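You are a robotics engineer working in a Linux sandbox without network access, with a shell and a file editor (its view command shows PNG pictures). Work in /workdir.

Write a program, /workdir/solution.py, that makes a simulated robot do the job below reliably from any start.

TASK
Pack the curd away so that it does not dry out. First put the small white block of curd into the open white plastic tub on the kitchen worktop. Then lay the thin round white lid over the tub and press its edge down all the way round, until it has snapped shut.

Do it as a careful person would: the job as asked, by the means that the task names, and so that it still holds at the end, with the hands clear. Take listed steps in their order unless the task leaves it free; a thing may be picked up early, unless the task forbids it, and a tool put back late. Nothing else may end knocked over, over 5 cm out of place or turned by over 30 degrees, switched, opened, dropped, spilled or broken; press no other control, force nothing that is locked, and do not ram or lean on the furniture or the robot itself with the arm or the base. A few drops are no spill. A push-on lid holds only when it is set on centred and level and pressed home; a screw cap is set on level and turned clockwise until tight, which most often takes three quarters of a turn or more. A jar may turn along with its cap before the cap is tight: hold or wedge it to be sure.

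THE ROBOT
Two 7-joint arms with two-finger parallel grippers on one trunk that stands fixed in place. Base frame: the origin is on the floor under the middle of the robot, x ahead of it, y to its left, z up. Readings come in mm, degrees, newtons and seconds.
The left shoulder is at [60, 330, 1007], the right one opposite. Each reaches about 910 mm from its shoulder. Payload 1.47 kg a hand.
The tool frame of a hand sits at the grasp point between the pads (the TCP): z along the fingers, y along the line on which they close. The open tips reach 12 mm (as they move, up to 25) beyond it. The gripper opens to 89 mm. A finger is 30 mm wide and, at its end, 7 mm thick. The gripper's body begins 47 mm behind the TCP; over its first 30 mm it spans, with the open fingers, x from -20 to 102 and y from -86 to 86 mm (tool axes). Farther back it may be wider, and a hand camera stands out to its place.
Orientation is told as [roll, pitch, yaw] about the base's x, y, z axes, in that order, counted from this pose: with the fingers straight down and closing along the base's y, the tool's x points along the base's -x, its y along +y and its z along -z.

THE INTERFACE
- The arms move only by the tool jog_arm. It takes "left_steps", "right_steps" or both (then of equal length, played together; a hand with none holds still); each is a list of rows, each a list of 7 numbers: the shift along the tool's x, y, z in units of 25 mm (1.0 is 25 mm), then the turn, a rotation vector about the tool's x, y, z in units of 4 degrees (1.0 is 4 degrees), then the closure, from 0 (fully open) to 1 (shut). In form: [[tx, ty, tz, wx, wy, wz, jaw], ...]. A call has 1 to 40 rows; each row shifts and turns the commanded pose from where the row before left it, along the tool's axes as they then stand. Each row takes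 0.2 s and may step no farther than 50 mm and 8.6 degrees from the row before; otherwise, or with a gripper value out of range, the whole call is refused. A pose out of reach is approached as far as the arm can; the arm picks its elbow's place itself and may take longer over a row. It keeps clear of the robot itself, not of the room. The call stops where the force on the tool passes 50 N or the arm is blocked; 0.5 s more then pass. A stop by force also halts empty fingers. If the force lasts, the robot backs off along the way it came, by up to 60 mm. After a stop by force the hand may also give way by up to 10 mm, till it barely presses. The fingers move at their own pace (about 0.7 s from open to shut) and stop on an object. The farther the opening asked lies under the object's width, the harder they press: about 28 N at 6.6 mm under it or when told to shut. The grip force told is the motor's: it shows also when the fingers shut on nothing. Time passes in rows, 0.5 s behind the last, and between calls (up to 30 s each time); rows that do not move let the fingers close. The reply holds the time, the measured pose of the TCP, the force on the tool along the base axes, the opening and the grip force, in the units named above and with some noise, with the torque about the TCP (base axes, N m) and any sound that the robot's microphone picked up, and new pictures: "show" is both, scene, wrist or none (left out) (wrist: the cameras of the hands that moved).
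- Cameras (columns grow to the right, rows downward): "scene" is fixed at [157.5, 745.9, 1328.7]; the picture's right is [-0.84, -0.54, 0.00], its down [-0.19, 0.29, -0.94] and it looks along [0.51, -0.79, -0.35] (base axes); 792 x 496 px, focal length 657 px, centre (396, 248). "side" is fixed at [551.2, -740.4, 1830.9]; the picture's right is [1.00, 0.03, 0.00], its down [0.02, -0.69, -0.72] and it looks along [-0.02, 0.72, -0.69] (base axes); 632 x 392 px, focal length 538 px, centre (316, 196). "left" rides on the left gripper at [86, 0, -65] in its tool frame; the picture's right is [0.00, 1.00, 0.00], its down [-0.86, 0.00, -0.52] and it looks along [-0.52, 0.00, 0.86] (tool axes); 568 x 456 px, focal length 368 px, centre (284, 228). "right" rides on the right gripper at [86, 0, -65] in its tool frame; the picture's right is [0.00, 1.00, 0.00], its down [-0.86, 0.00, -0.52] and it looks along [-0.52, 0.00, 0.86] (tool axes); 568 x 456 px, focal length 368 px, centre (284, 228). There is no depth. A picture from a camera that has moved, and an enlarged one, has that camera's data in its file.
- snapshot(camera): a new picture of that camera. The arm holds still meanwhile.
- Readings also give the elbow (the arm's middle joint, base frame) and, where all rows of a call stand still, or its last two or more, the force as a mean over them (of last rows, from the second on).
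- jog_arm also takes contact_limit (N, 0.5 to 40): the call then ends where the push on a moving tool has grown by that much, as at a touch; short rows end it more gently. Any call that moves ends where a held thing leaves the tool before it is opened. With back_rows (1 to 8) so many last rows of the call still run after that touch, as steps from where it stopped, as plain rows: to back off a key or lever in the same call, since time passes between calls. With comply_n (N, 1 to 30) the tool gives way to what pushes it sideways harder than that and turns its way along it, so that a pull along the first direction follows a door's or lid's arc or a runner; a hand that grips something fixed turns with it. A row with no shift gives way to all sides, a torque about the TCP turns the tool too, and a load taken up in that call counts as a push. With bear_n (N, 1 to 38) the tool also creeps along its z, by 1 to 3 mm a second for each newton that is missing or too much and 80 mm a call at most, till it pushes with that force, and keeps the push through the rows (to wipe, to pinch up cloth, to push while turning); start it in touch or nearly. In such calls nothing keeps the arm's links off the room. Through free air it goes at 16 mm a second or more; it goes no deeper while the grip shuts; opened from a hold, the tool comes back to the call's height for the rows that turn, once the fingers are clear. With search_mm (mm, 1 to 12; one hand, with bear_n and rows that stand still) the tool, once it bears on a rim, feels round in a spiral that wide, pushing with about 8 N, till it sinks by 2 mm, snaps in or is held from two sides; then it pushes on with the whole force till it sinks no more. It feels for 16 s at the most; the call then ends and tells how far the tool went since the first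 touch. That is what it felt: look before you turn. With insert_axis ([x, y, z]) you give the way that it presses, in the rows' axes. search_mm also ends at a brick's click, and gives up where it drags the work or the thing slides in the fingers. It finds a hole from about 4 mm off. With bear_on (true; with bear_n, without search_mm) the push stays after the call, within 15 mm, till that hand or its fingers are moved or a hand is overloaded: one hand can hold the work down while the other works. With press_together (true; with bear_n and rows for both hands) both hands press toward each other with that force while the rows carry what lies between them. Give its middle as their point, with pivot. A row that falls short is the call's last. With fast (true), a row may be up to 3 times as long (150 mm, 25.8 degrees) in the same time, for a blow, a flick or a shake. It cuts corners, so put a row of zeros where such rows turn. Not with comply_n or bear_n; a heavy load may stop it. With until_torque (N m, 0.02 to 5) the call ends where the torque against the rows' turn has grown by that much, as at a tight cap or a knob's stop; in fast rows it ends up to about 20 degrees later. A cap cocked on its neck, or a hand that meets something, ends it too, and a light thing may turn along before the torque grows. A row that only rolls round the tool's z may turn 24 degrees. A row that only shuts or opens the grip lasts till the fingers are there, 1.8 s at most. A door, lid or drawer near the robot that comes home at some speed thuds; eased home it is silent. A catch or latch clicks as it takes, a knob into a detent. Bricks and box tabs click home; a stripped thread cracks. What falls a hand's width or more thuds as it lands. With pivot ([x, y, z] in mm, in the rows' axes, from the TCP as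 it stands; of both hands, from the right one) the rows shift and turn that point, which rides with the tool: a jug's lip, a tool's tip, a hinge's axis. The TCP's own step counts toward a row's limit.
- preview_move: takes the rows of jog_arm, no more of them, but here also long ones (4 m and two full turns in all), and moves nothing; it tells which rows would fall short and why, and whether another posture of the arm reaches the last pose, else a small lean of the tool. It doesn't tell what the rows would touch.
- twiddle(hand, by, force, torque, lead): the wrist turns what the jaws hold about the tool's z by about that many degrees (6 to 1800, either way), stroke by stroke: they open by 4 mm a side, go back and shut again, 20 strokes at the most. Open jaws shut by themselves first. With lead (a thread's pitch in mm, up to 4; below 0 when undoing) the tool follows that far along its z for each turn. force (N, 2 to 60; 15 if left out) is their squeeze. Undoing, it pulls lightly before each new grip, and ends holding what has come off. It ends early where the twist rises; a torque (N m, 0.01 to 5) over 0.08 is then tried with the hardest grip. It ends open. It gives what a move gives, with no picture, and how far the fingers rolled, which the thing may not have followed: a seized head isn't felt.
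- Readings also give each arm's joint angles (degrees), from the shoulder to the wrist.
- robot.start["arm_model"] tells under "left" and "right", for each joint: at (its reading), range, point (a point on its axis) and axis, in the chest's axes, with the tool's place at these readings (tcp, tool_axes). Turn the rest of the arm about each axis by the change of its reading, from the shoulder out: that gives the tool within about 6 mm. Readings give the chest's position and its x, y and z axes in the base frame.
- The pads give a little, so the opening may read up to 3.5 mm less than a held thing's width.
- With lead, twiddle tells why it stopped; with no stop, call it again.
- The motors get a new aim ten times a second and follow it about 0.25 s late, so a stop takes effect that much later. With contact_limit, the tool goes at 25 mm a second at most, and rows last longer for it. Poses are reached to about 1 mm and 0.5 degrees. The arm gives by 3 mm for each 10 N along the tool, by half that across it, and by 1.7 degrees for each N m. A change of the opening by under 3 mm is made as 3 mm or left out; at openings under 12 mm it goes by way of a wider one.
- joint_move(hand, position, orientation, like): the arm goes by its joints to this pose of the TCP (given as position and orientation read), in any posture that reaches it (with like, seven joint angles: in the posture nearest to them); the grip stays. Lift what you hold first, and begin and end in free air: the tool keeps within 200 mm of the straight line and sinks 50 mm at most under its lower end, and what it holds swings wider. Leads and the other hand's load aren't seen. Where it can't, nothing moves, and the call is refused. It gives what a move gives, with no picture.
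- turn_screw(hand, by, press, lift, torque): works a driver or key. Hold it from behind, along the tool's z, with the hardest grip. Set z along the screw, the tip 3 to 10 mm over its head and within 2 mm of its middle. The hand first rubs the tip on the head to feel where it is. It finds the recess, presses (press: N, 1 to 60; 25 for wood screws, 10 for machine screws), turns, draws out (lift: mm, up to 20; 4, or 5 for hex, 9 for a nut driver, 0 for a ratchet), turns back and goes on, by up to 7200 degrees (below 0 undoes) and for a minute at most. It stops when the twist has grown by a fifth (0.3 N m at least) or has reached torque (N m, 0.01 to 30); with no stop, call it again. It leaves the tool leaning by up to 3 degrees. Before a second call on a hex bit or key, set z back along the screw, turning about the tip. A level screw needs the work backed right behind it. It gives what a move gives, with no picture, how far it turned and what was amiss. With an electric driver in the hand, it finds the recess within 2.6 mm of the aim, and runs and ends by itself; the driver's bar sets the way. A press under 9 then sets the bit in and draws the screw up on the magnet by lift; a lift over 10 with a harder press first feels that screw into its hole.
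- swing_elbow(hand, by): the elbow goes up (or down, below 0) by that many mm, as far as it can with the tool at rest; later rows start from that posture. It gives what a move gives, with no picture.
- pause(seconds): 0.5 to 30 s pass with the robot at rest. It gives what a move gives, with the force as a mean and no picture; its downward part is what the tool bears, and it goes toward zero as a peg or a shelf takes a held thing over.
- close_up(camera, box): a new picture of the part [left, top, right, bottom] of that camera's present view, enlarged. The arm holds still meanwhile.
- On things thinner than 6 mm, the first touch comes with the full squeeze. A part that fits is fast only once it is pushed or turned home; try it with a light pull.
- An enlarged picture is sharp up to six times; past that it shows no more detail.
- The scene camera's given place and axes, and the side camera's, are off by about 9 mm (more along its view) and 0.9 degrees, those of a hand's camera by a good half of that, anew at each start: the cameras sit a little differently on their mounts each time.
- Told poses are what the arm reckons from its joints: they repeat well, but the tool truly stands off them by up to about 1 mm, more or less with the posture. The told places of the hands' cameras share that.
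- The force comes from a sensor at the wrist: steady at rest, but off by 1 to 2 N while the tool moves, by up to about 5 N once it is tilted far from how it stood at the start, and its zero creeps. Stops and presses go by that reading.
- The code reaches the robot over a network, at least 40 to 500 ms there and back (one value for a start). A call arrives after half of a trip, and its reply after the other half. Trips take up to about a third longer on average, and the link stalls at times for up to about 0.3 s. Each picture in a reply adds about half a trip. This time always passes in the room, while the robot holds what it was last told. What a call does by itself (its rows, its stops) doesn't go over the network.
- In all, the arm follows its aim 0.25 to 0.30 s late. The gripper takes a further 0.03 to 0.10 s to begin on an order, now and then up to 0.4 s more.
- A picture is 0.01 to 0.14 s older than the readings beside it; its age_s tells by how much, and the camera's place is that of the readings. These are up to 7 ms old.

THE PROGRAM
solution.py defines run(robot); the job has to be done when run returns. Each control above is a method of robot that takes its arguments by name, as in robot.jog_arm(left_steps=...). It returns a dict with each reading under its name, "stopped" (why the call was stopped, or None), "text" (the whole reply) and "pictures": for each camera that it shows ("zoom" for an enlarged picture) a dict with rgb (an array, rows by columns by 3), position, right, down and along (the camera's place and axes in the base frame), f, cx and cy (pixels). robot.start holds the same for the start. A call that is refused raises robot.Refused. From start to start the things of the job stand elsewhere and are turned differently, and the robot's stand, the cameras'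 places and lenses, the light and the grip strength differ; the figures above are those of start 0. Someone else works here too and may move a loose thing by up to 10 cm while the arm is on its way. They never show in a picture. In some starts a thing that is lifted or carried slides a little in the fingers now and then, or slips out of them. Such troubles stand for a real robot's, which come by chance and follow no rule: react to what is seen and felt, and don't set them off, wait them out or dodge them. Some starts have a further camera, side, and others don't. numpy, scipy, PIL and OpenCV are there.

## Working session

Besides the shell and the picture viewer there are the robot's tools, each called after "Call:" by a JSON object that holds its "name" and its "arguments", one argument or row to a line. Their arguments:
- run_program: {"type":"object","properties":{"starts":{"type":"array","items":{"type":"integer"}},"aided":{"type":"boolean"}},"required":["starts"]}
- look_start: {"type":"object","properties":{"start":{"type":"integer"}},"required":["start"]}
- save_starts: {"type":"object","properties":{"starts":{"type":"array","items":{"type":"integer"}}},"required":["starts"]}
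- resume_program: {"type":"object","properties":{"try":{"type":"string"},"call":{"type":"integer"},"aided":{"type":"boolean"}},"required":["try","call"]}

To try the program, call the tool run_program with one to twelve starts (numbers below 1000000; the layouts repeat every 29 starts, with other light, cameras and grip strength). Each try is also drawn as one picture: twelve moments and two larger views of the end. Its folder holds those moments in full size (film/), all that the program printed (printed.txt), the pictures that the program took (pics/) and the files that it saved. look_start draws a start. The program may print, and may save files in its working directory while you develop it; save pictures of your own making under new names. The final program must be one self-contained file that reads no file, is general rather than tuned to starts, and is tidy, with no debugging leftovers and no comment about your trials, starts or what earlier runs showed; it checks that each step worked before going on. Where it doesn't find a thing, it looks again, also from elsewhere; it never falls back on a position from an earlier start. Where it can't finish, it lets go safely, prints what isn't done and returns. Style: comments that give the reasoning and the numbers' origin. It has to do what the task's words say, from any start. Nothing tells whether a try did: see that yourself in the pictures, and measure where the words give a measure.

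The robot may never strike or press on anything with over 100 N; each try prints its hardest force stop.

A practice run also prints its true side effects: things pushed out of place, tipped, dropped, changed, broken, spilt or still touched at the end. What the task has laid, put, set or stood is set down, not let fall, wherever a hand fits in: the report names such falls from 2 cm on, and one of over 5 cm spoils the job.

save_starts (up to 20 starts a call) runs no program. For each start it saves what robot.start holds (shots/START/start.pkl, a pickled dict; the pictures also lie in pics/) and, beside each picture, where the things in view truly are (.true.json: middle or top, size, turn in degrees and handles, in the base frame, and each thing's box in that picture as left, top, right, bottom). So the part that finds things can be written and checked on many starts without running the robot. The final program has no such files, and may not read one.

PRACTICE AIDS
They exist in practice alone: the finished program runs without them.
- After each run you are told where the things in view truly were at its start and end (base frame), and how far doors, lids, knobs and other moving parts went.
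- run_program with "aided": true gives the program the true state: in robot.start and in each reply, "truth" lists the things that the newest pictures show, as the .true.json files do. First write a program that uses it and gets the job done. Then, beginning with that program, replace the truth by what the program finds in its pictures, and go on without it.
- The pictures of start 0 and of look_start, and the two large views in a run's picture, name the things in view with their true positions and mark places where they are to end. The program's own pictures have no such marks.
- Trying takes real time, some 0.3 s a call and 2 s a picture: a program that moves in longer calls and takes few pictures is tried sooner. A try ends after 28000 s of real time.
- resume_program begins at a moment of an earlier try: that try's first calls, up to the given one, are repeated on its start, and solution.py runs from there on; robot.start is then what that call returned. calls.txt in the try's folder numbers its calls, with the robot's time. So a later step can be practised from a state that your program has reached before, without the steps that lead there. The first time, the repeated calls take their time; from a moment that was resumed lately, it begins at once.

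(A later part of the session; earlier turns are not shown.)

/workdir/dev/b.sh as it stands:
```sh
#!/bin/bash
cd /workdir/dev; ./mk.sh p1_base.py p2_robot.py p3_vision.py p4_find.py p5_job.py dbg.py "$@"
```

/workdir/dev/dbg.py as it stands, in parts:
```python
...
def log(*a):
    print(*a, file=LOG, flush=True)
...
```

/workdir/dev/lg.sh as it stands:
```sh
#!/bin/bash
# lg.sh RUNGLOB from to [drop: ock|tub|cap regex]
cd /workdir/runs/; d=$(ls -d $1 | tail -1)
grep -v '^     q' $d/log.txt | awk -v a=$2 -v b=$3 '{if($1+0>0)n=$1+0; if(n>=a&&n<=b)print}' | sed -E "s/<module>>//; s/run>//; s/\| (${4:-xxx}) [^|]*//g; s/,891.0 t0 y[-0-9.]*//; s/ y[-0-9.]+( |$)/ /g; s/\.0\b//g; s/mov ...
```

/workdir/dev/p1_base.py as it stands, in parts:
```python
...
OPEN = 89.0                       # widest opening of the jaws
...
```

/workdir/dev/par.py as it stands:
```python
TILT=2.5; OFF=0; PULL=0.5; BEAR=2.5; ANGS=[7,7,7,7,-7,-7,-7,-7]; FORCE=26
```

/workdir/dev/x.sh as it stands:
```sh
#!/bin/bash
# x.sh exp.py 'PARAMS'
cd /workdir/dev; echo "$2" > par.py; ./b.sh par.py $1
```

```bash
cd /workdir/dev; sed -n 1,360p p5_job.py
```

```text
# ---------------------------------------------------------------- the job

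class Job(Hands):
    """The steps of the job, with what is known about the things."""

    def __init__(self, robot):
        super().__init__(robot)
        self.lid = self.curd = None    # where they last lay on the worktop
        self.taken_at = {}             # the pose in which a hand took what it holds, and the lift from there
        self.astray = np.zeros(2)      # how far the robot has moved the tub from its place
        self.aside = np.zeros(2)       # how far it is meant to stand from there, to leave room for the hands
        self.doubted = {}              # where a close look last failed to show a thing
        self.unpressed = [-30, 0, 30, 210, 180, 150]    # the sides of the lid whose edge is still to be pressed

    # ---- finding things

    def survey(self):
        """Find the furniture and the things, and correct the cameras' mounts."""
        views = {}
        for hand in ("right", "left"):    # high over the worktop's front, the camera straight down
            position = np.array([590.0, 190.0 * SIDE[hand], 1130.0])
            self.transfer(hand, self.arms[hand].postures(position, downward(180, -CAMERA_TILT))[0])
            views[hand] = self.picture(hand)
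        self.map_room(views)
        middle = np.array([self.room.edge + 150, 0.0])
        tub, lid = (max((find_ring(view, radius, z, middle, 450) for view in views.values()),
                        key=lambda ring: ring.share) for radius, z in ((TUB_R, RIM), (LID_R, TOP + LID_H)))
        self.room.tub = tub.centre if tub.share > 0.33 else None    # first guesses: each gets a closer look
        self.lid = lid.centre if lid.share > 0.33 else None
        curd = find_curd(views["left"], self.room, self.lid)
        self.curd = None if curd is None else curd[0]
        self.calibrate("right", self.locate_lid, LID_R, TOP + LID_H)
        self.calibrate("left", self.locate_tub, TUB_R, RIM)
        self.map_room({hand: view.remounted(self.mount[hand]) for hand, view in views.items()})
        return True

    def map_room(self, views):
        edges = [find_edge(view, 545.0, 120.0, view.position[1] + np.arange(-200, 200, 4.0))
                 for view in views.values()]
        edges = [edge for edge in edges if edge is not None]
        if not edges:
            raise Failed("the worktop's edge is not to be seen")
        edge, tub = float(np.mean(edges)), self.room.tub
        crate = find_crate(views["left"], edge)
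        self.room = Room(edge, crate, find_seam(views.values(), edge, crate))
        self.room.tub = tub

    def calibrate(self, hand, locate, radius, z):
        """Fit the camera's mount to four views of one circle; again if the thing moved between them."""
        for _ in range(3):
            rings = [locate(hand)]
            centre = at(rings[0].centre, z)
            for swing, slant in ((-50, 8), (50, 8), (0, 22)):
                rings.append(find_ring(self.look(hand, centre, 280.0, swing, slant), radius, z, centre, 25))
            if min(ring.share for ring in rings) > 0.6:
                mount, misfit = fit_mount(rings)
                if misfit < 0.9:
                    self.mount[hand] = mount
                    return
        raise Failed(f"the {hand} camera's views do not agree")

    def locate(self, hand, what, last, z, find):
        """Look at a thing where it last was, else search the worktop; ends with the camera over it.

        `find(view)` gives the thing's place and a description of it, or None.
        """
        if not self.holds(OTHER[hand]):
            self.park(OTHER[hand])
        room = self.room
        ys = np.arange(room.end + 160, room.crate, 170.0)[::-SIDE[hand]]
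        places = [((room.edge + x, y), 380.0 - (z - TOP) / 2) for x in (140, 260) for y in ys]
        if last is not None:
            places = [(last, 280.0), (last, 380.0)] + places
        for place, height in places:
            try:
                for _ in range(3):
                    found = find(self.look(hand, at(place, z), height))
                    if found is None:
                        break
                    if distance(found[0], place) < 30 and height == 280.0:
                        return found[1]
                    place, height = found[0], 280.0
            except OutOfReach:
                continue
        raise Failed(f"the {what} is not to be found")

    def locate_tub(self, hand="left"):
        """The rim of the open tub."""
        def find(view):
            ring = find_ring(view, TUB_R, RIM, view.on_plane(view.centre, RIM), 260)
            if ring.share > 0.3 and is_covered(view, ring.centre):    # that is the lid, held up
                ring = find_ring(view, TUB_R, RIM, ring.centre, 260, beyond=40)
            return (ring.centre, ring) if ring.share > 0.55 and not is_covered(view, ring.centre) else None
        ring = self.locate(hand, "tub", self.room.tub, RIM, find)
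        self.note_tub(ring.centre)
        return ring

    def note_tub(self, place):
        if self.knocked:    # otherwise someone else has moved it, and it may stay there
            self.astray += place - self.room.tub
        self.room.tub, self.knocked = place, False

    def locate_lid(self, hand="right"):
        """The lid on the worktop."""
        def find(view):
            ring = find_ring(view, LID_R, TOP + LID_H, view.on_plane(view.centre, TOP), 260)
            return (ring.centre, ring) if ring.share > 0.55 else None
        ring = self.locate(hand, "lid", self.lid, TOP + LID_H, find)
        self.lid = ring.centre
        return ring

    def locate_curd(self, hand):
        """Notes the curd's place and gives its turn and outline."""
        def find(view):
            found = find_curd(view, self.room, self.lid)
            return None if found is None else (found[0], found)
        self.curd, yaw, _, outline = self.locate(hand, "curd", self.curd, TOP + CURD_H / 2, find)
        return yaw, outline

    def confirm(self, what, place, seen):
        """Fail if a close look does not show a thing, unless the look from above has found it there once more."""
        if not seen and (what not in self.doubted or distance(self.doubted[what], place) > 5):
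            self.doubted[what] = place
            raise Failed(f"the {what} is no longer where it was")

    def lid_on_tub(self):
        """The lid's middle if it lies on the tub, else None. The tub is then found by its foot, from aslant."""
        self.park("right")
        place = self.room.tub
        for _ in range(3):
            lid = find_ring(self.look("left", at(place, RIM)), LID_R, LID_SEATED, place, 130)
            log('on tub', lid.centre - self.room.tub, lid.share, lid.scale, is_covered(lid.view, lid.centre))
            if lid.share < 0.5 or not is_covered(lid.view, lid.centre):
                return None
            if distance(lid.centre, place) < 15:
                break
            place = lid.centre
        for around in (0, -55, 45):    # the white foot does not show against the worktop's white front
            view = self.look("left", at(lid.centre, RIM - 40), 300.0, slant=36, around=around)
            foot = find_ring(view, TUB_FOOT_R, TOP, lid.centre, 60)
            log('foot', foot.centre, foot.share, 'lid', lid.centre)
            if foot.share > 0.22:
                break
        self.note_tub(foot.centre if foot.share > 0.22 else lid.centre)
        return lid.centre

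    # ---- the curd

    def space(self, place):
        """How much room the curd would have round it at this place on the worktop."""
        gap = self.room.clearance(np.array([[*place[:2], TOP + CURD_H / 2, CURD_R]]), worktop=False)
        gap = min(gap, place[0] - self.room.edge - 25)
        return gap if self.lid is None else min(gap, distance(place, self.lid) - LID_R - CURD_R)

    def plan_grasp(self, hand, yaw):
        """Opening, posture before the grasp, grasp pose and the two legs of the lift; None if no grasp fits.

        Best is an upright hand square to the curd's faces with room all round; in a corner the
        hand may lean, stand a little askew or off the middle, and open less.
        """
        options = [(0.5 * abs(lean) + abs(sideways) + 0.4 * abs(askew) + 1.5 * abs(aside) - spare,
                    yaw + 90 * quarter + askew, lean, sideways, aside, CURD_W + 0.45 * abs(askew) + 2 * spare)
                   for lean, sideways, quarter, askew, aside, spare in itertools.product(
                       range(-48, 49, 8), (0, -10, 10), range(4), range(-36, 37, 12), (0, -10, 10), (14, 9))]
        out = max(30 * bearing(np.arange(0, 360, 30.0)), key=lambda shift: self.space(self.curd + shift[:2]))
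        best, shut = None, hand_balls(44)
        for cost, heading, lean, sideways, aside, opening in sorted(options):
            if best is not None and cost - 15 > best[0]:
                break
            axes, opening = downward(heading, lean, sideways), min(opening, OPEN)
            grasp = (at(self.curd, TOP + CURD_H / 2) + aside * bearing(heading)
                     - axes[:, 2] * (tip_reach(46) + CURD_H / 2 - OVERLAP))
            balls = placed(shut, grasp, axes)
            grasp += max(TOP + 4 - (balls[:, 2] - balls[:, 3]).min(), 0) * axes[:, 2] / axes[2, 2]
            shape = hand_balls(opening)
            gap = self.room.clearance(placed(shape, grasp, axes), worktop=False)
            if gap < 3 or best is not None and cost - min(gap, 15) > best[0]:
                continue
            before = self.posture(hand, grasp - 70 * axes[:, 2], axes, 4.0, shape)
            gap = -1 if before is None else self.sweep(hand, before, [grasp], shape, worktop=False)
            start = None if gap < 3 else self.arms[hand].solve(grasp, axes, before)
            if start is None:
                continue
            shape = np.vstack([shut, self.holding_curd(grasp, axes)])
            for free, back in itertools.product((0, 1), (0, 50)):    # out of a corner first, if need be, then up
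                lift = [grasp + free * out + 15 * UP, grasp + free * out + [-back, 0, CARRY - TOP]]
                least = min(gap, self.sweep(hand, start, lift, shape, worktop=False))
                # Well in from the worktop's edge, a curd that slips does not fall to the floor.
                risk = 0.1 * max(self.room.edge + 70 - lift[1][0], 0)
                total = cost - min(least, 15) + free + back / 50 + risk + self.strain(hand, start)
                if least > 3 and (best is None or total < best[0]):
                    best = total, opening, before, grasp, axes, lift
        return None if best is None else best[1:]

    def holding_curd(self, position, axes):
        """The curd as balls in the frame of a tool that has this pose."""
        centre = axes.T @ (at(self.curd, TOP + CURD_H / 2) - position)
        across = np.cross(axes.T @ UP, [0, 1, 0])
        return np.array([[*(centre + a * across + [0, b, 0]), CURD_H / 2] for a in (-8, 8) for b in (-8, 8)])

    def strain(self, hand, joints):
        """A cost for postures near a joint's end or at full stretch, where the arm would swing its elbow about."""
        arm = self.arms[hand]
        spare = min((joints - arm.low).min(), (arm.high - joints).min())
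        return 0.5 * max(20 - spare, 0) + 0.3 * max(45 - joints[3], 0)

    def choose_grasp(self, yaw):
        """The hand and its plan: the left, or the right where only that one fits. None if neither does."""
        plans = ((hand, self.plan_grasp(hand, yaw)) for hand in SIDE)
        return next((pair for pair in plans if pair[1] is not None), None)

    def slide_tub(self, by):
        """Draw the open tub along with the shut left fingers against the inside of its wall."""
        heading = np.degrees(np.arctan2(by[1], by[0]))
        spot = at(self.room.tub, RIM - 25) + 30 * bearing(heading)
        pull = at(by, 0) + 23 * bearing(heading)    # a finger's flat meets the wall 53 mm from the axis
        joints, axes = self.upright("left", spot, 0.0, heading + np.array([90, 270, 45, 135, 225, 315]),
                                    [55 * UP, 0 * UP, pull, pull + 55 * UP])
        self.park("right")
        self.grip("left", 0.0)
        self.transfer("left", joints)
        self.knocked = True
        if not self.line("left", spot - fingertip(axes, 0.0), axes, step=4.0, contact_limit=2.0):
            self.shift("left", pull, step=4.0, contact_limit=5.0)
            self.shift("left", -10 * bearing(heading))
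        self.shift("left", 60 * UP)

    def move_tub(self, places, fits):
        """Slide the open tub to the first of these places that it can get to and where `fits()`. False if there is none."""
        room, tub = self.room, self.room.tub
        things = [(place, r) for place, r in ((self.curd, CURD_R), (self.lid, LID_R)) if place is not None]

        def space(place):
            return min(room.clearance(np.array([[*place, RIM - 30, TUB_R]]), tub=False, worktop=False),
                       place[0] - room.edge - 45, *(distance(place, p) - r - TUB_FOOT_R for p, r in things))

        places = [place for place in places if min(map(space, np.linspace(tub, place, 10))) > min(space(tub) - 2, 8)]
        for place in places[:40]:
            room.tub = place - 5 * (place - tub) / max(distance(place, tub), 5)    # it may fall a little short
            good = fits()
            room.tub = tub
            if good:
                self.slide_tub(place - tub)
                return True
        return False

    def make_way(self, yaw):
        """Slide the tub aside, by as little as lets a hand reach the curd behind it."""
        rounds = [self.room.tub + length * bearing(np.arange(0, 360, 20.0))[:, :2] for length in (45, 90, 135)]
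        places = [place for ring in rounds for place in sorted(ring, key=lambda p: -distance(p, self.curd))[:8]]
        if not self.move_tub(places, lambda: self.choose_grasp(yaw) is not None):
            raise Failed("the curd lies where no hand fits")

    def squeeze_curd(self, hand, width):
        """Grip a curd of this width with 4 to 5 N: it weighs 1.3 N and dents from 7 N on.

        Small steps in touch make the force leap, so each try is one move from clear of it.
        """
        asked = width - 3.0 - 4.5 * CURD_GIVE    # the first 3 mm are the outline's lumps
        while asked > 26:
            self.grip(hand, asked + 17)
            self.grip(hand, asked)
            force = np.mean([self.call("pause", seconds=0.5)[hand + "_finger_force"] for _ in range(3)])
            log('squeeze', width, asked, force)
            if force > 3.4:
                return
            asked -= CURD_GIVE * min(4.6 - force, 3.0)
        raise Failed("the fingers closed on nothing")

    def take_curd(self, hand, plan, yaw, outline):
        opening, before, grasp, axes, lift = plan
        self.park(OTHER[hand])
        self.grip(hand, opening)
        self.transfer(hand, before)
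        self.move(hand, grasp - 48 * axes[:, 2], axes)
        self.confirm("curd", self.curd, curd_is_at(self.picture(hand), self.curd, yaw))    # from just above it
        if self.line(hand, grasp, axes, step=3.0, contact_limit=3.0):
            raise Failed("the fingers met something beside the curd")
        self.squeeze_curd(hand, np.ptp(outline @ axes[:2, 1]))
        self.load[hand], self.taken_at[hand] = self.holding_curd(*self.pose(hand)), (grasp, axes, lift)
        self.move(hand, lift[0], step=5.0)
        self.move(hand, lift[1], step=15.0)

    def plan_drop(self, hand):
        """Posture over the tub and pose inside it, for the least fall with the curd about level."""
        now = self.pose(hand)[1]
        held_yaw = np.degrees(np.arctan2(-now[0, 1], now[1, 1]))
        held_lean = np.degrees(np.arcsin(now[:, 2] @ bearing(held_yaw)))
        curd = self.load[hand]
        shape = np.vstack([hand_balls(self.width(hand) + 9), curd])
        options = []
        for lean, aside in itertools.product(range(-32, 33, 4), (-16, -8, 0, 8, 16)):
            axes = downward(0, lean)
            balls = placed(curd, 0, axes)
            position = at([aside, 0] - balls[:, :2].mean(0), RIM + 60)
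            while wall_gap(placed(shape, position - UP, axes)) > 2 and position[2] > TOP + 40:
                position -= UP
            fall = position[2] + (balls[:, 2] - balls[:, 3]).min() - TUB_FLOOR
            for change in range(-180, 180, 20):
                cost = fall + 0.3 * abs(lean - held_lean) + 0.02 * abs(change) + 0.05 * abs(aside)
                options.append((cost, fall, held_yaw + change, lean, position))
        best = None
        for cost, fall, yaw, lean, position in sorted(options, key=lambda option: option[0]):
            if best is not None and cost > best[0] or fall > 75:
                continue
            axes, inside = downward(yaw, lean), at(self.room.tub, 0) + turn(UP * yaw) @ position
            over = self.posture(hand, inside + (CARRY - TUB_FLOOR - fall) * UP, axes, 8.0, shape)
            if over is not None and self.sweep(hand, over, [inside], shape, tub=False) > 6:
                cost += self.strain(hand, over)
                if best is None or cost < best[0]:
                    best = cost, over, inside, axes
        if best is None:
            raise Failed("the tub stands where the hand does not fit")
        return best[1:]

    def lower_curd(self, hand):
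        over, inside, axes = self.plan_drop(hand)
        above = self.arms[hand].forward(over)[0]
        if self.sweep(hand, self.joints(hand), [above, inside], axes=axes, tub=False) > 6:
            self.move(hand, above, axes, step=15.0)    # slowly: a curd that slips should not be flung at the tub
        else:
            self.transfer(hand, over)
        height = above[2]
        # Look for the rim once with the curd just above it, and again before letting go.
        for z, step in ((height - 22, 10.0), (inside[2] + 35, 5.0)):
            if self.line(hand, at(inside, z), axes, step, contact_limit=3.0):
                raise Failed("the curd met something or slipped on its way into the tub")
            ring = find_ring(self.picture(hand), TUB_R, RIM, self.room.tub, 20)
            log('rim', ring.centre - self.room.tub, ring.share, ring.scale)
            self.confirm("tub", self.room.tub, ring.share > 0.25 and distance(ring.centre, self.room.tub) < 10)
        self.line(hand, inside, axes, step=4.0, contact_limit=3.0)
        # The hand is too wide to reach the floor: opened step by step, it lets the curd slide down the pads.
        width = self.width(hand)
        for wider in (2.0, 5.5, 9.0):
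            self.grip(hand, width + wider)
        self.load[hand] = np.zeros((0, 4))
        self.move(hand, at(inside, height), step=15.0)

    def pack_curd(self):
        """One try at the first step. True once the curd is seen in the tub."""
        hand = next((hand for hand in SIDE if self.holds(hand)), None)
        ring = self.locate_tub(hand or "left")
        log('relief', floor_relief(ring.view, ring.centre), is_covered(ring.view, ring.centre), self.astray)
        if hand is not None:
            self.lower_curd(hand)
        elif self.taken_at and floor_relief(ring.view, ring.centre) > 0.02:
            self.curd = None
            return True
        else:
            yaw, outline = self.locate_curd("left")
            choice = self.choose_grasp(yaw)
            if choice is None:
                self.make_way(yaw)
            else:
                self.take_curd(*choice, yaw, outline)
                self.lower_curd(choice[0])
        return False

    # ---- the lid
```

```bash
cd /workdir/dev; sed -n 361,720p p5_job.py
```

```text
    def upright(self, hand, spot, width, yaws, way, tilt=np.eye(3), twist=0.0):
        """Posture and axes that put the fingertips on `spot`, with the most room along `way` (shifts from there).

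        The first `yaws` are preferred. Narrow fingers lean a little, so that they touch with one known
        edge; open ones may stand flat.
        """
        best = None
        shape = np.vstack([placed(hand_balls(width), 0, turn(UP * angle)) for angle in {-twist, 0.0, twist}])
        leans = (0,) * (width == OPEN) + (8, -8, 16, -16, 24, -24, 32, -32, 40, -40)
        for lean, (rank, yaw) in itertools.product(leans, enumerate(yaws)):
            if best is not None and 0.5 * (abs(lean) + rank) - 20 > best[0]:
                continue
            axes = tilt @ downward(yaw, lean)
            position = spot - fingertip(axes, width)
            joints = self.posture(hand, position + way[0], axes, 4.0, shape)
            if joints is None:
                continue
            gap = self.sweep(hand, joints, [position + shift for shift in way[1:]], shape, worktop=False,
                             tub=spot[2] < RIM - 30)
            cost = 0.5 * (abs(lean) + rank) - min(gap, 20) + self.strain(hand, joints)
            if gap > 3 and (best is None or cost < best[0]):
                best = cost, joints, axes
        if best is None:
            raise OutOfReach(f"the {hand} hand does not fit at {np.round(spot[:2])}")
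        return best[1:]

    def draw_lid_to_edge(self):
        """Slide the lid under two fingertips until about 40 mm of it stand over the worktop's edge."""
        room = self.room
        for _ in range(6):
            view = self.locate_lid("right").view
            edge = find_edge(view, room.edge, 25.0, self.lid[1] + np.r_[-150:-80:2.0, 80:150:2.0])
            self.edge_at_lid = room.edge if edge is None or abs(edge - room.edge) > 8 else edge
            apart = max(room.tub[1] - self.lid[1], 0)
            clear = distance(at((self.edge_at_lid + 35, self.lid[1]), 0), room.tub) > LID_R + TUB_R + 20
            if clear and self.lid[0] < self.edge_at_lid + 40:
                return
            # Aimed 26 mm inside the edge, since the fingers slip a little on the lid; clear of the tub.
            goal = np.array([self.edge_at_lid + 26, self.lid[1]])
            while distance(goal, room.tub) < LID_R + TUB_R + 35:
                goal[1] -= 5
            least = min(distance(self.lid, room.tub) - 2, LID_R + TUB_R + 5)
            for swerve in (0, 15, 30, 45, 60, 75, 90):
                pull = turn(UP * swerve) @ at(goal - self.lid, 0)
                if min(distance(self.lid + part * pull[:2], room.tub) for part in np.linspace(0, 1, 12)) > least:
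                    break
            spot = at(self.lid, TOP + LID_H)
            joints, axes = self.upright("right", spot, 40.0, range(0, 360, 30), [50 * UP, 0 * UP, pull, pull + 50 * UP])
            self.grip("right", 40.0)
            self.transfer("right", joints)
            touch = spot - fingertip(axes, 40.0)
            self.touch_down("right", touch, axes)
            position = self.pose("right")[0]
            if abs(position[2] - touch[2]) < 5:    # else the fingers are not on the lid
                self.rub("right", position + pull, axes, 5.0, step=5.0)
            self.shift("right", 55 * UP)
        raise Failed("the lid does not come to the worktop's edge")

    def pinch_lid(self):
        """Take the overhanging part between level fingers and lift it."""
        best, shape = None, hand_balls(35.0)
        for heading in range(-40, 41, 5):
            axes = level(heading)
            pinch = at(self.lid, TOP + LID_H / 2) - axes @ PINCHED
            joints = self.posture("right", pinch - 50 * axes[:, 2], axes, 5.0, shape)
            if joints is None:
                continue
            below = shape[(shape @ np.r_[axes[2], 0]) < 0]
            gap = min(self.sweep("right", joints, [pinch, pinch + (CARRY - TOP) * UP], shape, worktop=False),
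                      self.room.clearance(placed(below, pinch, axes)))
            cost = 0.2 * abs(heading) - min(gap, 15) + self.strain("right", joints)
            if gap > 3 and (best is None or cost < best[0]):
                best = cost, joints, pinch, axes
        if best is None:
            raise Failed("the lid lies where no pinch fits")
        _, joints, pinch, axes = best
        self.grip("right", 35.0)
        self.transfer("right", joints)
        if self.line("right", pinch, axes, step=5.0, contact_limit=5.0):
            raise Failed("the fingers met something before the lid")
        self.move("right", pinch, axes, within=1.2)
        self.grip("right", 0.0)
        self.load["right"] = lid_balls(PINCHED)
        # On the way up it comes in over the worktop, where it would land if it slipped.
        inward = max((d for d in (0, 30, 60) if d == 0 or self.room.clearance(
            placed(self.shape("right"), pinch + d * axes[:, 2] + (RIM - TOP) * UP, axes)) > 15))
        lift = [pinch + 25 * UP, pinch + inward * axes[:, 2] + (CARRY - TOP) * UP]
        self.taken_at["right"] = pinch, axes, lift
        self.check_lid_held()
        self.move("right", lift[0], axes, step=6.0)
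        self.move("right", lift[1], axes, step=15.0)

    def check_lid_held(self):
        if not 5 < self.width("right") < 14:
            raise Failed("the lid is not between the fingers")

    def watch_lid(self):
        """The held lid's middle in the tool frame, from the left camera, which also checks that the tub stayed."""
        self.check_lid_held()
        position, axes = self.pose("right")
        view = self.picture("left")
        middle = position + axes @ PINCHED - 3 * UP    # it sags
        lid = find_ring(view, LID_R, middle[2] + LID_H / 2, middle, 50)
        tub = find_ring(view, TUB_R, RIM, self.room.tub, 120, beyond=25)
        log('watch', lid.centre - middle[:2], lid.share, lid.scale, 'tub', tub.centre - self.room.tub, tub.share)
        if lid.share < 0.5:
            raise Failed("the lid is not to be seen in the fingers")
        self.confirm("tub", self.room.tub, tub.share < 0.42 or distance(tub.centre, lid.centre) < 20)    # no rim beside the lid
        return axes.T @ (at(lid.centre, middle[2] + 3) - position)

    def lay_lid(self):
        """Hook the lid's far edge over the rim, let go and draw the fingers out."""
        hand = "right"
        heading = self.plan_laying(self.joints(hand))
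        axes, ahead = level(heading), bearing(heading)
        beyond = at(self.room.tub, 0) + OVERSHOOT * ahead
        self.move(hand, at(beyond, CARRY + LID_H / 2) - axes @ PINCHED, axes, step=15.0)
        held = self.watch_lid()
        axes = level(heading, DIP)
        laid = at(beyond - axes @ held, LAID)
        self.move(hand, laid + 12 * UP, axes, step=6.0, within=1.5)
        self.move(hand, laid, axes, step=3.0, within=1.5)
        self.watch_lid()
        # Drawn back against the rim, the far skirt centres the light tub under the lid.
        self.knocked = True
        self.move(hand, laid - (OVERSHOOT + 3) * ahead, axes, step=2.0)
        self.grip(hand, 15.0)
        self.load[hand] = np.zeros((0, 4))
        self.shift(hand, -40 * ahead, step=10.0)
        self.shift(hand, -25 * ahead + 30 * UP)

    def plan_laying(self, start):
        """The heading from which the level hand, coming from this posture, best reaches the tub."""
        arm, shape = self.arms["right"], np.vstack([hand_balls(LID_H), lid_balls(PINCHED)])
        best, now = None, arm.forward(start)[1]
        for heading in range(-40, 61, 10):
            axes = level(heading)
            over = at(self.room.tub, CARRY + LID_H / 2) + OVERSHOOT * axes[:, 2] - axes @ PINCHED
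            way = [over, at(over, LAID), at(over, LAID) - 70 * axes[:, 2]]
            gap = self.sweep("right", start, way, shape, axes, tub=False)
            joints = arm.solve(over, axes, start) if gap > 5 else None
            if joints is not None:
                cost = 0.1 * np.linalg.norm(turn_between(now, axes)) - min(gap, 25) + self.strain("right", joints)
                if best is None or cost < best[0]:
                    best = cost, heading
        if best is None:
            raise OutOfReach("the tub stands where the lid cannot be brought")
        return best[1]

    def lid_fits(self):
        """True if the tub stands where the lid can be laid, felt all over and twisted."""
        room = self.room
        top = at(room.tub, LID_SEATED)
        try:
            start = self.arms["right"].postures(np.array([room.edge - 50, -150, CARRY]), level(0))[0]
            heading = self.plan_laying(start)
            self.upright("left", top, OPEN, heading + SEESAW, [70 * UP, -8 * UP], twist=TWIST + 4)
            for spot in top + 48 * bearing(np.arange(0, 360, 90.0)):
                self.upright("left", spot, 20.0, self.azimuth("left", spot) + ANY_WAY, [70 * UP, -8 * UP])
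        except OutOfReach:
            return False
        return True

    def place_tub(self):
        """Slide the open tub back to its place, or as near to it as leaves room for the lid. True if it was moved."""
        if distance(self.astray, self.aside) < ASTRAY and self.lid_fits():
            return False
        home = self.room.tub - self.astray
        shifts = [length * bearing(angle)[:2] for length in (20, 35, 60, 90) for angle in (180, 150, 210, 120, 240, 90, 270)]
        places = [home + shift for shift in [0] + shifts if distance(home + shift, self.room.tub) > 12]
        moved = self.move_tub(places, self.lid_fits)
        if moved:
            self.locate_tub()
            self.aside = self.astray * (np.linalg.norm(self.astray) > 12)
        return moved

    @contextlib.contextmanager
    def on_lid(self, offset, width, yaws=None, tilt=np.eye(3), twist=0.0, pull=np.zeros(3)):
        """Stand the left fingertips on the lid, `offset` from the tub's axis, and give its height there.

        Room is kept for the hand to `twist` and `pull` while it is down; afterward it is lifted.
        """
        hand, room = "left", self.room
        spot = at(room.tub, LID_SEATED) + offset
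        if yaws is None:
            yaws = self.azimuth(hand, spot) + ANY_WAY
        joints, axes = self.upright(hand, spot, width, yaws, [70 * UP, -8 * UP, pull], tilt, twist)
        self.grip(hand, width)
        self.transfer(hand, joints)
        if self.snapped:    # each press shifts the light tub by a millimetre or so
            lid = find_ring(self.picture(hand), LID_R, LID_SEATED, room.tub, 20)
            log('hover', lid.centre - room.tub, lid.share, lid.scale, 'true', np.array(TRUTH['cream tub cap']['centre'][:2]) - room.tub if TRUTH else '')
            seen = lid.share > 0.4 and distance(lid.centre, room.tub) < 8
            self.confirm("lid", room.tub, seen)
            if seen:
                spot += at(lid.centre - room.tub, 0)
                self.note_tub(lid.centre)
        if not self.touch_down(hand, spot - fingertip(axes, width), axes):
            raise Failed("the fingers did not meet the lid")
        self.knocked = True
        log('touch', offset[:2], self.pose(hand)[0][2] + fingertip(axes, width)[2])
        yield self.pose(hand)[0][2] + fingertip(axes, width)[2]
        self.shift(hand, 45 * UP)

    def lid_height(self, offset):
        with self.on_lid(offset, 20.0) as height:
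            return height

    def seat_lid(self, lid):
        """One try at making the lid's skirt drop all round the rim. True if it has.

        The skirt has under 1 mm of play and binds at some turns. Until it drops, it hangs outside
        the rim on one side and lies on it, 5 mm higher, on the other. With a fingertip on either side,
        the lid is drawn toward the middle and twisted to and fro, so lightly that the tub stays behind.
        """
        off = at(lid - self.room.tub, 0)
        if np.linalg.norm(off) < 4:    # too little for the camera to tell the side: feel for it
            if self.lid_height(np.zeros(3)) < LID_SEATED + 2:
                return True
            ways = bearing(np.arange(0, 360, 90.0))
            off = -np.array([self.lid_height(48 * way) for way in ways]) @ ways
            off /= np.linalg.norm(off) + 1e-6
        low, length = np.degrees(np.arctan2(off[1], off[0])), np.linalg.norm(off)
        tilt = turn(2.5 * bearing(low + 90))    # keeps the low side of the skirt 3 mm under the rim
        with self.on_lid(off / 2, OPEN, low + SEESAW, tilt, TWIST, -off):
            axis, (position, axes) = at(self.room.tub, 0), self.pose("left")
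            for pull, angle in ((0.0, 0.0), (1.0, TWIST), (3.0, -TWIST), (4.0, 0.0)):
                spin = turn(UP * angle)
                goal = axis + spin @ (position - axis) - (length + pull) * bearing(low)
                self.rub("left", goal, spin @ axes, 1.4, step=0.7)
        return False

    def draw_tub(self, by):
        """Slide the covered tub under both open fingertips; at 5 N, the lid takes it along."""
        with self.on_lid(np.zeros(3), OPEN, pull=at(by, 0)):
            position, axes = self.pose("left")
            self.rub("left", position + at(by, 0), axes, 5.0, step=3.0)

    def press(self, offset, side, force):
        """Press straight down with both open fingertips, `offset` from the middle; gives the lid's height before it.

        `side` is counted from the arm's line of reach; where the hand does not fit, it is taken a little farther round.
        """
        room = self.room
        for yaw in self.azimuth("left", room.tub) + side + np.array([0, 12, -12, 24, -24, 36, -36]):
            way = bearing(yaw)
            reach = min(offset, max(room.tub[0] - room.edge - 15, 0) / max(-way[0], 1e-6))    # stay over the worktop
            with contextlib.suppress(OutOfReach), self.on_lid(reach * way, OPEN, (yaw, yaw + 180)) as height:
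                met = self.shift("left", -24 * UP, step=1.0, contact_limit=force)
                if not met and self.state["left_contact_force"][2] < force / 2:
                    raise Failed("the lid gave way under the fingers")
                return height
        raise Failed("the hand does not fit over the lid's edge")

    def press_shut(self):
        """Press across the lid, then two points of its edge at a time, all the way round."""
        for force in (26.0, 34.0):    # it snaps at about 20 N; a push on one side alone would only rock it
            if not self.snapped:
                self.press(0.0, 0.0, force)
        if not self.snapped:
            raise Failed("the lid does not snap")
        # Fingers 89 mm apart and 40 mm from the middle stand on the lid's edge, over the tub's
        # rim, while their joint push stays within the tub's foot and cannot tip it.
        while self.unpressed:
            if self.press(40.0, self.unpressed[0], 26.0) > LID_SEATED + 2.5:
                raise Failed("the lid's edge stood up")
            self.unpressed.pop(0)
        self.aside *= 20 / max(np.linalg.norm(self.aside), 20)    # the room for the hands is no longer needed

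    def close_tub(self):
        """One try at the second step, from whatever state the lid is in. True once it is shut."""
        if self.holds("right"):
            self.draw_lid_aside()
            self.locate_tub()
            if self.lid_fits():
                self.lay_lid()
            else:
                self.put_back("right")
            return False
        lid = self.lid_on_tub()
        log('astray', self.astray, self.aside)
        if lid is None:
            self.locate_tub()
            if not self.place_tub():
                self.draw_lid_to_edge()
                self.locate_tub()
                self.pinch_lid()
                self.lay_lid()
        elif distance(self.astray, self.aside) > ASTRAY and distance(lid, self.room.tub) < 15:
            self.draw_tub(self.aside - self.astray)
        elif not self.unpressed:
            return distance(lid, self.room.tub) < 5
        elif self.snapped or self.seat_lid(lid):
            self.press_shut()
        return False

    def draw_lid_aside(self):
        """Take the held lid out of the camera's view of the tub, toward where it was picked up."""
        position, axes = self.pose("right")
        way = at(self.lid - (position + axes @ PINCHED)[:2], 0) + [60, 0, 0]
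        self.move("right", position + way * min(1, 170 / np.linalg.norm(way)), step=15.0)

    # ---- the whole

    def until_done(self, step, tries):
        """Repeat a step, each time from a fresh look, until it says that it is done."""
        trouble = "it did not come right"
        for _ in range(tries):
            try:
                if step():
                    return
            except (Failed, self.robot.Refused) as failed:
                trouble = str(failed)
                print(f"Trying again: {trouble}.")
                log('FAILED', trouble)
                for hand in SIDE:
                    self.back_off(hand)
        raise Failed(trouble)

    def put_back(self, hand):
        """Set what a hand still holds down where it was taken."""
        position, axes, lift = self.taken_at[hand]
        if self.pose(hand)[0][2] > RIM:
            over = self.posture(hand, lift[1], axes, 3.0)
            if over is None:
                raise Failed("there is no way back to where it lay")
            self.transfer(hand, over)
        if not self.line(hand, lift[0], axes, step=5.0, contact_limit=3.0):
            self.line(hand, position, axes, step=2.0, contact_limit=3.0)
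        self.grip(hand, self.width(hand) + 20)
        self.load[hand] = np.zeros((0, 4))
        self.shift(hand, -70 * axes[:, 2])

    def stand_clear(self):
        for hand in SIDE:
            try:
                if self.holds(hand):
                    self.put_back(hand)
                self.park(hand)
            except (Failed, self.robot.Refused) as failed:
                print(f"The {hand} hand stays where it is: {failed}.")


def run(robot):
    job = Job(robot)
    steps = [("find the things", job.survey, 3),
             ("put the curd into the tub", job.pack_curd, 12),
             ("lay the lid on and press it shut", job.close_tub, 18)]
    try:
        while steps:
            job.until_done(*steps[0][1:])
            steps.pop(0)
        print("The curd is in the tub; the lid has snapped shut and is pressed down all the way round.")
    except (Failed, robot.Refused) as failed:
        print(f"Not done: {'; '.join(name for name, _, _ in steps)}. The last trouble: {failed}.")
    job.stand_clear()
```

```bash
cd /workdir/dev; ./lg.sh '044_start1' 28 42 'cap|tub'; echo; ./lg.sh '044_start0' 27 40 'cap|tub'; sed -n 28,40p ../runs/044_start1/calls.txt | cut -c1-250; cat e25.py; cat ed.py
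```

```text
28 take_curd>transfer>follow l t54 p 464.3,199.3,1130.1 o 0.3,31.2,168.7 F -0.8,0.3,-0.8 w 82.1 ff 0  | ock 745,194,850 t0 
29 take_curd>transfer>follow l t58 p 712.8,189.1,926.4 o 0,-23.8,5.8 F -0.5,-0.1,-0.5 w 82.1 ff 0  | ock 745,194,850 t0 
30 take_curd>mv l t60 p 720.5,190.8,905.7 o 0.1,-24.3,6.3 F -0.4,-0.1,-0.7 w 82.1 ff 0.1  | ock 745,194,850 t0 
31 pack_curd>take_curd>picture l t60 p 720.5,190.8,905.7 o 0.1,-24.3,6.3 F -0.4,-0.1,-0.7 w 82.1 ff 0.1  | ock 745,194,850 t0 
curd_is_at [-0.11  0.3   0.55] 36
32 pack_curd>take_curd>line l t65 p 740.4,191.3,862.3 o 0,-23.8,5.9 F -0.5,0.1,-0.7 w 82.1 ff 0  | ock 745,194,850 t0 
33 take_curd>squeeze_curd>grip l t67 p 740.3,191.3,862.1 o 0,-23.8,5.9 F -0.5,0.1,-0.7 w 60 ff 0.1  | ock 745,194,850 t0 
34 take_curd>squeeze_curd>grip l t69 p 740.1,191.4,860.8 o 0,-23.8,5.9 F -0.4,-0.1,-2 w 43.2 ff 1 STOP | ock 747,192,850 t1 
   >> ['stopped in row 3 (left hand): the held thing left the tool; the commanded pose is now the measured one']
squeeze 54.597879195816375 42.597879195816375 1.2333333333333334
38 take_curd>squeeze_curd>grip l t75 p 740.1,191.5,860.7 o -0.1,-23.9,5.9 F -0.5,0,-0.5 w 53.1 ff 0  | ock 747,192,850 t0 
39 take_curd>squeeze_curd>grip l t77 p 740.2,191.5,862.3 o -0.2,-24,6 F -0.6,0.4,1.8 w 38.9 ff 6.3  | ock 747,192,850 t0 
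squeeze 54.597879195816375 36.597879195816375 6.166666666666667

27 pack_curd>take_curd>grip l t48 p 641.4,316,1029.8 o 0,31.2,178.4 F -1.2,-0.4,-0.4 w 82.1 ff 0.1  | ock 677,315,850 t0 
28 take_curd>transfer>follow l t52 p 678.6,313.4,933.7 o -0.1,0.1,2.9 F -0.1,-0.5,-0.3 w 82.1 ff 0  | ock 677,315,850 t0 
29 take_curd>mv l t54 p 678.5,313.6,910.4 o 0.2,-0.1,3 F 0.2,-0.1,-0.3 w 82.1 ff 0.1  | ock 677,315,850 t0 
30 pack_curd>take_curd>picture l t54 p 678.5,313.6,910.4 o 0.2,-0.1,3 F 0.2,-0.1,-0.3 w 82.1 ff 0.1  | ock 677,315,850 t0 
curd_is_at [0.36 0.44 0.48] 36
31 pack_curd>take_curd>line l t58 p 678.4,313.8,862.2 o 0.2,0,3 F 0,-0.1,-0.2 w 82.1 ff 0  | ock 677,315,850 t0 
32 take_curd>squeeze_curd>grip l t60 p 678.5,313.9,862.5 o 0.2,-0.1,3 F 0,-0.2,-0.1 w 61.9 ff 0  | ock 677,315,850 t0 
33 take_curd>squeeze_curd>grip l t62 p 678.6,313.8,862.6 o -0.1,0.1,3 F 0.2,-0.1,0.5 w 45.6 ff 3.1 STOP | ock 678,313,850 t0 
   >> ['stopped in row 3 (left hand): the held thing left the tool; the commanded pose is now the measured one']
squeeze 56.51346375754363 44.51346375754363 2.1666666666666665
37 take_curd>squeeze_curd>grip l t68 p 678.6,313.8,862.7 o 0,0.1,3 F 0.1,-0.3,-0.2 w 56 ff 0.1  | ock 678,313,850 t0 
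38 take_curd>squeeze_curd>grip l t69 p 678.7,313.8,863.6 o 0,0.1,3 F 0.4,0.1,1.8 w 41.6 ff 6.4  | ock 678,313,850 t1 
squeeze 56.51346375754363 39.646797090876966 6.3999999999999995
28 54.3 s joint_move
29 58.5 s joint_move
30 59.8 s jog_arm
31 60.3 s snapshot
32 65.0 s jog_arm
33 66.9 s jog_arm
34 69.2 s jog_arm
35 70.6 s pause
36 72.0 s pause
37 73.4 s pause
38 75.1 s jog_arm
39 77.4 s jog_arm
40 78.9 s pause
def run(robot):
    print(robot.pause(seconds=0.5)['left_finger_force'])
def sub(f, a, b, n=1):
    s=open(f).read(); assert s.count(a)>=1, (f,a); open(f,'w').write(s.replace(a,b) if n==0 else s.replace(a,b,n))
def between(f, a, b, new):
    s=open(f).read(); i=s.index(a); j=s.index(b,i+1) if b else len(s); open(f,'w').write(s[:i]+new+s[j:])
```

```bash
cd /workdir/dev; cat > e26.py <<'E'
def run(robot):
    H='left'
    def jog(rows):
        t0=robot_t[0]
        r=robot.jog_arm(left_steps=rows); robot_t[0]=r['time']
        return r, r['time']-t0
    def row(w,s=0.0): return [s,0,0,0,0,0,float(np.clip(1-w/OPEN,0,1))]
    robot_t=[robot.start['time']]
    def force():
        r=robot.pause(seconds=0.5); robot_t[0]=r['time']; return r['left_finger_force'], r['left_gripper_width']
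    ask=ASK; dents=0; base=None
    for k in range(N):
        v=VARS[k%len(VARS)]
        pre={'a':17,'w':39,'o':17,'s':17,'S':39}[v]
        jog([row(min(ask+pre,OPEN))]*3)
        rows={'a':[row(ask)]*3,'w':[row(ask)]*3,'o':[row(ask)],'s':[row(ask,0.004*(-1)**k)],'S':[row(ask,0.004*(-1)**k)]}[v]
        r,dt=jog(rows)
        f,w=force()
        log(k,v,'ask %.1f dt %.2f'%(ask,dt),'w',r['left_gripper_width'],'ff',r['left_finger_force'],'->',w,f,'STOP' if r['stopped'] else '')
        if f<FMIN:
            ask-= (FAIM-f)*1.5; dents+=1
            if ask<24: break
    jog([row(80)]*3)
E
./x.sh e26.py 'ASK=42.6; N=60; VARS="a"; FMIN=3.0; FAIM=4.3'
```

```text
(no output)
```

Call:
{"name": "resume_program", "arguments": {
  "try": "044_start1",
  "call": 32
}}

```text
start 1: the program ran to its end; ended at 393 s after 181 calls; force stops 0; side effects: curd broken; picture: runs/047_start1/film.png
truly, at the start (base frame, mm): curd block middle [745.0, 194.0, 850.0], turned 2.0 degrees; cream tub middle [642.0, -3.0, 891.0], turned -147.0 degrees; honey jar lid middle [610.0, 507.0, 936.0], turned -120.0 degrees; honey jar middle [610.0, 507.0, 883.0], turned -120.0 degrees; low crate middle [635.0, 597.0, 915.0], turned -90.0 degrees
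truly, at the end (base frame, mm): curd block middle [754.0, 194.0, 850.0], turned 3.0 degrees; cream tub middle [642.0, -3.0, 891.0], turned -147.0 degrees; far cassette flap middle [781.0, 222.0, 911.0], turned to -0.0 degrees (shut 0.0, open 38.0); middle kitchen drawer middle [708.0, 110.0, 725.0], slid to 0.0 (shut 0.0, open 343.0); stereo tuning knob middle [777.0, 192.0, 1020.0], turned to 0.0 degrees (shut 0.0, open 270.0); near cassette flap middle [781.0, 352.0, 911.0], turned to -0.0 degrees (shut 0.0, open 38.0); stereo volume knob middle [778.0, 287.0, 1020.0], turned to 0.0 degrees (shut 0.0, open 240.0); stereo middle [919.0, 287.0, 998.0], turned -90.0 degrees; stereo power knob middle [777.0, 382.0, 1020.0], turned to 0.0 degrees (shut 0.0, open 70.0); honey jar middle [610.0, 507.0, 883.0], turned -120.0 degrees; honey jar lid middle [610.0, 507.0, 936.0], turned -120.0 degrees; near kitchen drawer middle [708.0, 530.0, 725.0], slid to 0.0 (shut 0.0, open 343.0); glue bottle middle [880.0, 337.0, 1215.0], turned -180.0 degrees; cream tub cap middle [630.0, -200.0, 835.0], turned 180.0 degrees; low crate middle [635.0, 597.0, 915.0], turned -90.0 degrees
truly, parts that move: far kitchen drawer slides from 0 (shut) to 343 (open) mm: 0 at the start, 0 to 0 on the way, 0 at the end; stereo tuning knob turns from 0 (shut) to 270 (open) degrees: 0 at the start, 0 to 0 on the way, 0 at the end; stereo volume knob turns from 0 (shut) to 240 (open) degrees: 0 at the start, 0 to 0 on the way, 0 at the end; stereo power knob turns from 0 (shut) to 70 (open) degrees: 0 at the start, 0 to 0 on the way, 0 at the end; far cassette flap turns from 0 (shut) to 38 (open) degrees: -0 at the start, -0 to -0 on the way, -0 at the end; near cassette flap turns from 0 (shut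) to 38 (open) degrees: -0 at the start, -0 to -0 on the way, -0 at the end; middle kitchen drawer slides from 0 (shut) to 343 (open) mm: 0 at the start, 0 to 0 on the way, 0 at the end; near kitchen drawer slides from 0 (shut) to 343 (open) mm: 0 at the start, 0 to 0 on the way, 0 at the end
```

```bash
cd /workdir/runs; d=$(ls -d 04* 05* 2>/dev/null | tail -1); echo $d; cat $d/log.txt
```

```text
047_start1
0 a ask 42.6 dt 2.30 w 44.4 ff 0.6 -> 40.0 18.4 STOP
1 a ask 42.6 dt 2.10 w 43.2 ff 0.6 -> 43.7 1.5 STOP
2 a ask 38.4 dt 2.20 w 39.6 ff 4.5 -> 39.6 4.3 
3 a ask 38.4 dt 1.70 w 40.0 ff 3.9 -> 40.0 4.1 
4 a ask 38.4 dt 2.10 w 39.6 ff 4.5 -> 39.1 2.3 STOP
5 a ask 35.4 dt 1.70 w 37.3 ff 4.3 -> 37.3 4.9 
6 a ask 35.4 dt 2.70 w 37.5 ff 6.8 -> 36.3 3.0 STOP
7 a ask 35.4 dt 1.80 w 36.3 ff 2.9 -> 36.3 3.0 
8 a ask 35.4 dt 1.70 w 36.3 ff 2.3 -> 36.3 2.6 
9 a ask 32.9 dt 1.80 w 34.7 ff 4.9 -> 34.7 5.1 
10 a ask 32.9 dt 1.70 w 34.7 ff 5.0 -> 34.7 5.1 
11 a ask 32.9 dt 1.70 w 34.7 ff 4.8 -> 34.7 4.8 
12 a ask 32.9 dt 2.30 w 34.7 ff 5.2 -> 34.7 4.4 
13 a ask 32.9 dt 2.50 w 34.5 ff 5.8 -> 34.5 5.4 
14 a ask 32.9 dt 2.20 w 34.7 ff 4.4 -> 34.7 5.4 
15 a ask 32.9 dt 2.30 w 34.5 ff 5.4 -> 34.5 5.3 
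16 a ask 32.9 dt 2.20 w 34.7 ff 4.6 -> 34.7 4.9 
17 a ask 32.9 dt 2.70 w 34.7 ff 5.0 -> 34.7 5.2 
18 a ask 32.9 dt 2.30 w 34.7 ff 5.7 -> 34.7 5.8 
19 a ask 32.9 dt 2.60 w 34.5 ff 3.5 -> 33.6 1.9 STOP
20 a ask 29.3 dt 2.40 w 28.3 ff 22.2 -> 29.7 2.3 
21 a ask 26.3 dt 2.20 w 28.1 ff 7.0 -> 28.1 6.5 
22 a ask 26.3 dt 2.20 w 28.1 ff 7.3 -> 28.1 7.2 
23 a ask 26.3 dt 2.30 w 28.3 ff 7.4 -> 28.3 6.9 
24 a ask 26.3 dt 2.30 w 28.1 ff 6.8 -> 28.1 6.7 
25 a ask 26.3 dt 2.50 w 28.1 ff 4.9 -> 28.3 6.7 
26 a ask 26.3 dt 2.30 w 28.1 ff 7.2 -> 28.1 6.9 
27 a ask 26.3 dt 2.30 w 28.3 ff 6.5 -> 28.3 6.0 
28 a ask 26.3 dt 2.30 w 28.1 ff 7.1 -> 28.1 6.9 
29 a ask 26.3 dt 2.30 w 28.1 ff 6.2 -> 28.1 6.5 
30 a ask 26.3 dt 2.20 w 28.1 ff 7.4 -> 28.1 7.6 
31 a ask 26.3 dt 2.30 w 28.1 ff 7.3 -> 28.1 7.1 
32 a ask 26.3 dt 2.20 w 28.3 ff 6.5 -> 28.3 6.9 
33 a ask 26.3 dt 2.20 w 28.1 ff 6.3 -> 28.1 7.4 
34 a ask 26.3 dt 2.30 w 28.1 ff 7.4 -> 28.1 7.1 
35 a ask 26.3 dt 2.20 w 28.3 ff 6.7 -> 28.3 7.0 
36 a ask 26.3 dt 2.30 w 28.1 ff 7.1 -> 28.1 6.9 
37 a ask 26.3 dt 2.20 w 28.1 ff 6.9 -> 28.1 7.5 
38 a ask 26.3 dt 2.20 w 28.1 ff 7.0 -> 28.1 6.4 
39 a ask 26.3 dt 2.20 w 28.1 ff 7.2 -> 28.1 7.2 
40 a ask 26.3 dt 2.30 w 28.3 ff 6.8 -> 28.3 6.2 
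41 a ask 26.3 dt 2.20 w 28.1 ff 6.4 -> 28.1 6.7 
42 a ask 26.3 dt 2.30 w 28.1 ff 7.9 -> 28.1 7.4 
43 a ask 26.3 dt 2.30 w 28.3 ff 6.2 -> 28.3 6.2 
44 a ask 26.3 dt 2.60 w 28.1 ff 7.0 -> 28.1 7.3 
45 a ask 26.3 dt 2.50 w 28.1 ff 6.4 -> 28.1 6.6 
46 a ask 26.3 dt 2.20 w 28.1 ff 6.9 -> 28.1 7.7 
47 a ask 26.3 dt 2.50 w 28.3 ff 6.2 -> 28.3 6.8 
48 a ask 26.3 dt 1.90 w 28.1 ff 6.8 -> 28.1 6.7 
49 a ask 26.3 dt 2.50 w 28.1 ff 7.4 -> 28.1 7.4 
50 a ask 26.3 dt 2.30 w 28.3 ff 6.4 -> 28.3 6.1 
51 a ask 26.3 dt 2.30 w 28.1 ff 7.0 -> 28.1 7.4 
52 a ask 26.3 dt 2.30 w 28.3 ff 6.4 -> 28.3 6.4 
53 a ask 26.3 dt 2.30 w 28.1 ff 6.8 -> 28.1 7.3 
54 a ask 26.3 dt 2.30 w 28.3 ff 6.9 -> 28.3 6.8 
55 a ask 26.3 dt 2.20 w 28.1 ff 7.6 -> 28.1 7.1 
56 a ask 26.3 dt 2.30 w 28.3 ff 6.1 -> 28.3 6.5 
57 a ask 26.3 dt 2.20 w 28.1 ff 7.4 -> 28.1 6.9 
58 a ask 26.3 dt 2.40 w 28.1 ff 7.0 -> 28.1 7.4 
59 a ask 26.3 dt 2.50 w 28.3 ff 6.8 -> 28.1 6.7 
```

```bash
cd /workdir/dev; cat > e26.py <<'E'
def run(robot):
    def jog(rows):
        t0=T[0]
        r=robot.jog_arm(left_steps=rows); T[0]=r['time']
        return r, r['time']-t0
    def row(w,s=0.0): return [s,0,0,0,0,0,float(np.clip(1-w/OPEN,0,1))]
    T=[robot.start['time']]
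    def force():
        r=robot.pause(seconds=0.5); T[0]=r['time']; return r['left_finger_force'], r['left_gripper_width']
    spikes=0
    for ask in ASKS:
        out=[]
        for k in range(N):
            v=VARS[k%len(VARS)]
            pre={'a':60,'w':80,'o':60,'s':60,'S':80,'r':60}[v]
            jog([row(pre)])
            rows={'a':[row(ask)]*3,'w':[row(ask)]*3,'o':[row(ask)],'s':[row(ask,0.004*(-1)**k)],'S':[row(ask,0.004*(-1)**k)],
                  'r':[row(w,0.004*(-1)**i) for i,w in enumerate(np.linspace(pre,ask,5)[1:])]}[v]
            r,dt=jog(rows)
            f,w=force()
            bad=bool(r['stopped']) or max(f,r['left_finger_force'])>9
            out.append('%s%.1f/%.1f%s'%(v,f,w-ask,'!!(%.1f,%.1f,dt%.1f)'%(r['left_finger_force'],r['left_gripper_width']-ask,dt) if bad else ''))
            spikes+=bad
            if spikes>=MAXS: break
        log('ask',ask,' '.join(out))
        if spikes>=MAXS: break
    jog([row(80)]*3)
E
./x.sh e26.py 'ASKS=[47,46,45,44,43,42,41,40]; N=20; VARS="awos"; MAXS=3'
```

```text
(no output)
```

Call:
{"name": "resume_program", "arguments": {
  "try": "044_start1",
  "call": 32
}}

```text
start 1: the program ran to its end; ended at 174 s after 73 calls; force stops 0; side effects: none; picture: runs/048_start1/film.png
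truly, at the start (base frame, mm): curd block middle [745.0, 194.0, 850.0], turned 2.0 degrees; cream tub middle [642.0, -3.0, 891.0], turned -147.0 degrees; honey jar lid middle [610.0, 507.0, 936.0], turned -120.0 degrees; honey jar middle [610.0, 507.0, 883.0], turned -120.0 degrees; low crate middle [635.0, 597.0, 915.0], turned -90.0 degrees
truly, at the end (base frame, mm): curd block middle [753.0, 193.0, 850.0], turned 4.0 degrees; cream tub middle [642.0, -3.0, 891.0], turned -147.0 degrees; far cassette flap middle [781.0, 222.0, 911.0], turned to -0.0 degrees (shut 0.0, open 38.0); middle kitchen drawer middle [708.0, 110.0, 725.0], slid to 0.0 (shut 0.0, open 343.0); stereo tuning knob middle [777.0, 192.0, 1020.0], turned to 0.0 degrees (shut 0.0, open 270.0); near cassette flap middle [781.0, 352.0, 911.0], turned to -0.0 degrees (shut 0.0, open 38.0); stereo volume knob middle [778.0, 287.0, 1020.0], turned to 0.0 degrees (shut 0.0, open 240.0); stereo middle [919.0, 287.0, 998.0], turned -90.0 degrees; stereo power knob middle [777.0, 382.0, 1020.0], turned to 0.0 degrees (shut 0.0, open 70.0); honey jar middle [610.0, 507.0, 883.0], turned -120.0 degrees; glue bottle middle [880.0, 337.0, 1215.0], turned 180.0 degrees; cream tub cap middle [630.0, -200.0, 835.0], turned 180.0 degrees; low crate middle [635.0, 597.0, 915.0], turned -90.0 degrees
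truly, parts that move: far cassette flap turns from 0 (shut) to 38 (open) degrees: -0 at the start, -0 to -0 on the way, -0 at the end; stereo tuning knob turns from 0 (shut) to 270 (open) degrees: 0 at the start, 0 to 0 on the way, 0 at the end; middle kitchen drawer slides from 0 (shut) to 343 (open) mm: 0 at the start, 0 to 0 on the way, 0 at the end; near cassette flap turns from 0 (shut) to 38 (open) degrees: -0 at the start, -0 to -0 on the way, -0 at the end; stereo volume knob turns from 0 (shut) to 240 (open) degrees: 0 at the start, 0 to 0 on the way, 0 at the end; stereo power knob turns from 0 (shut) to 70 (open) degrees: 0 at the start, 0 to 0 on the way, 0 at the end
```

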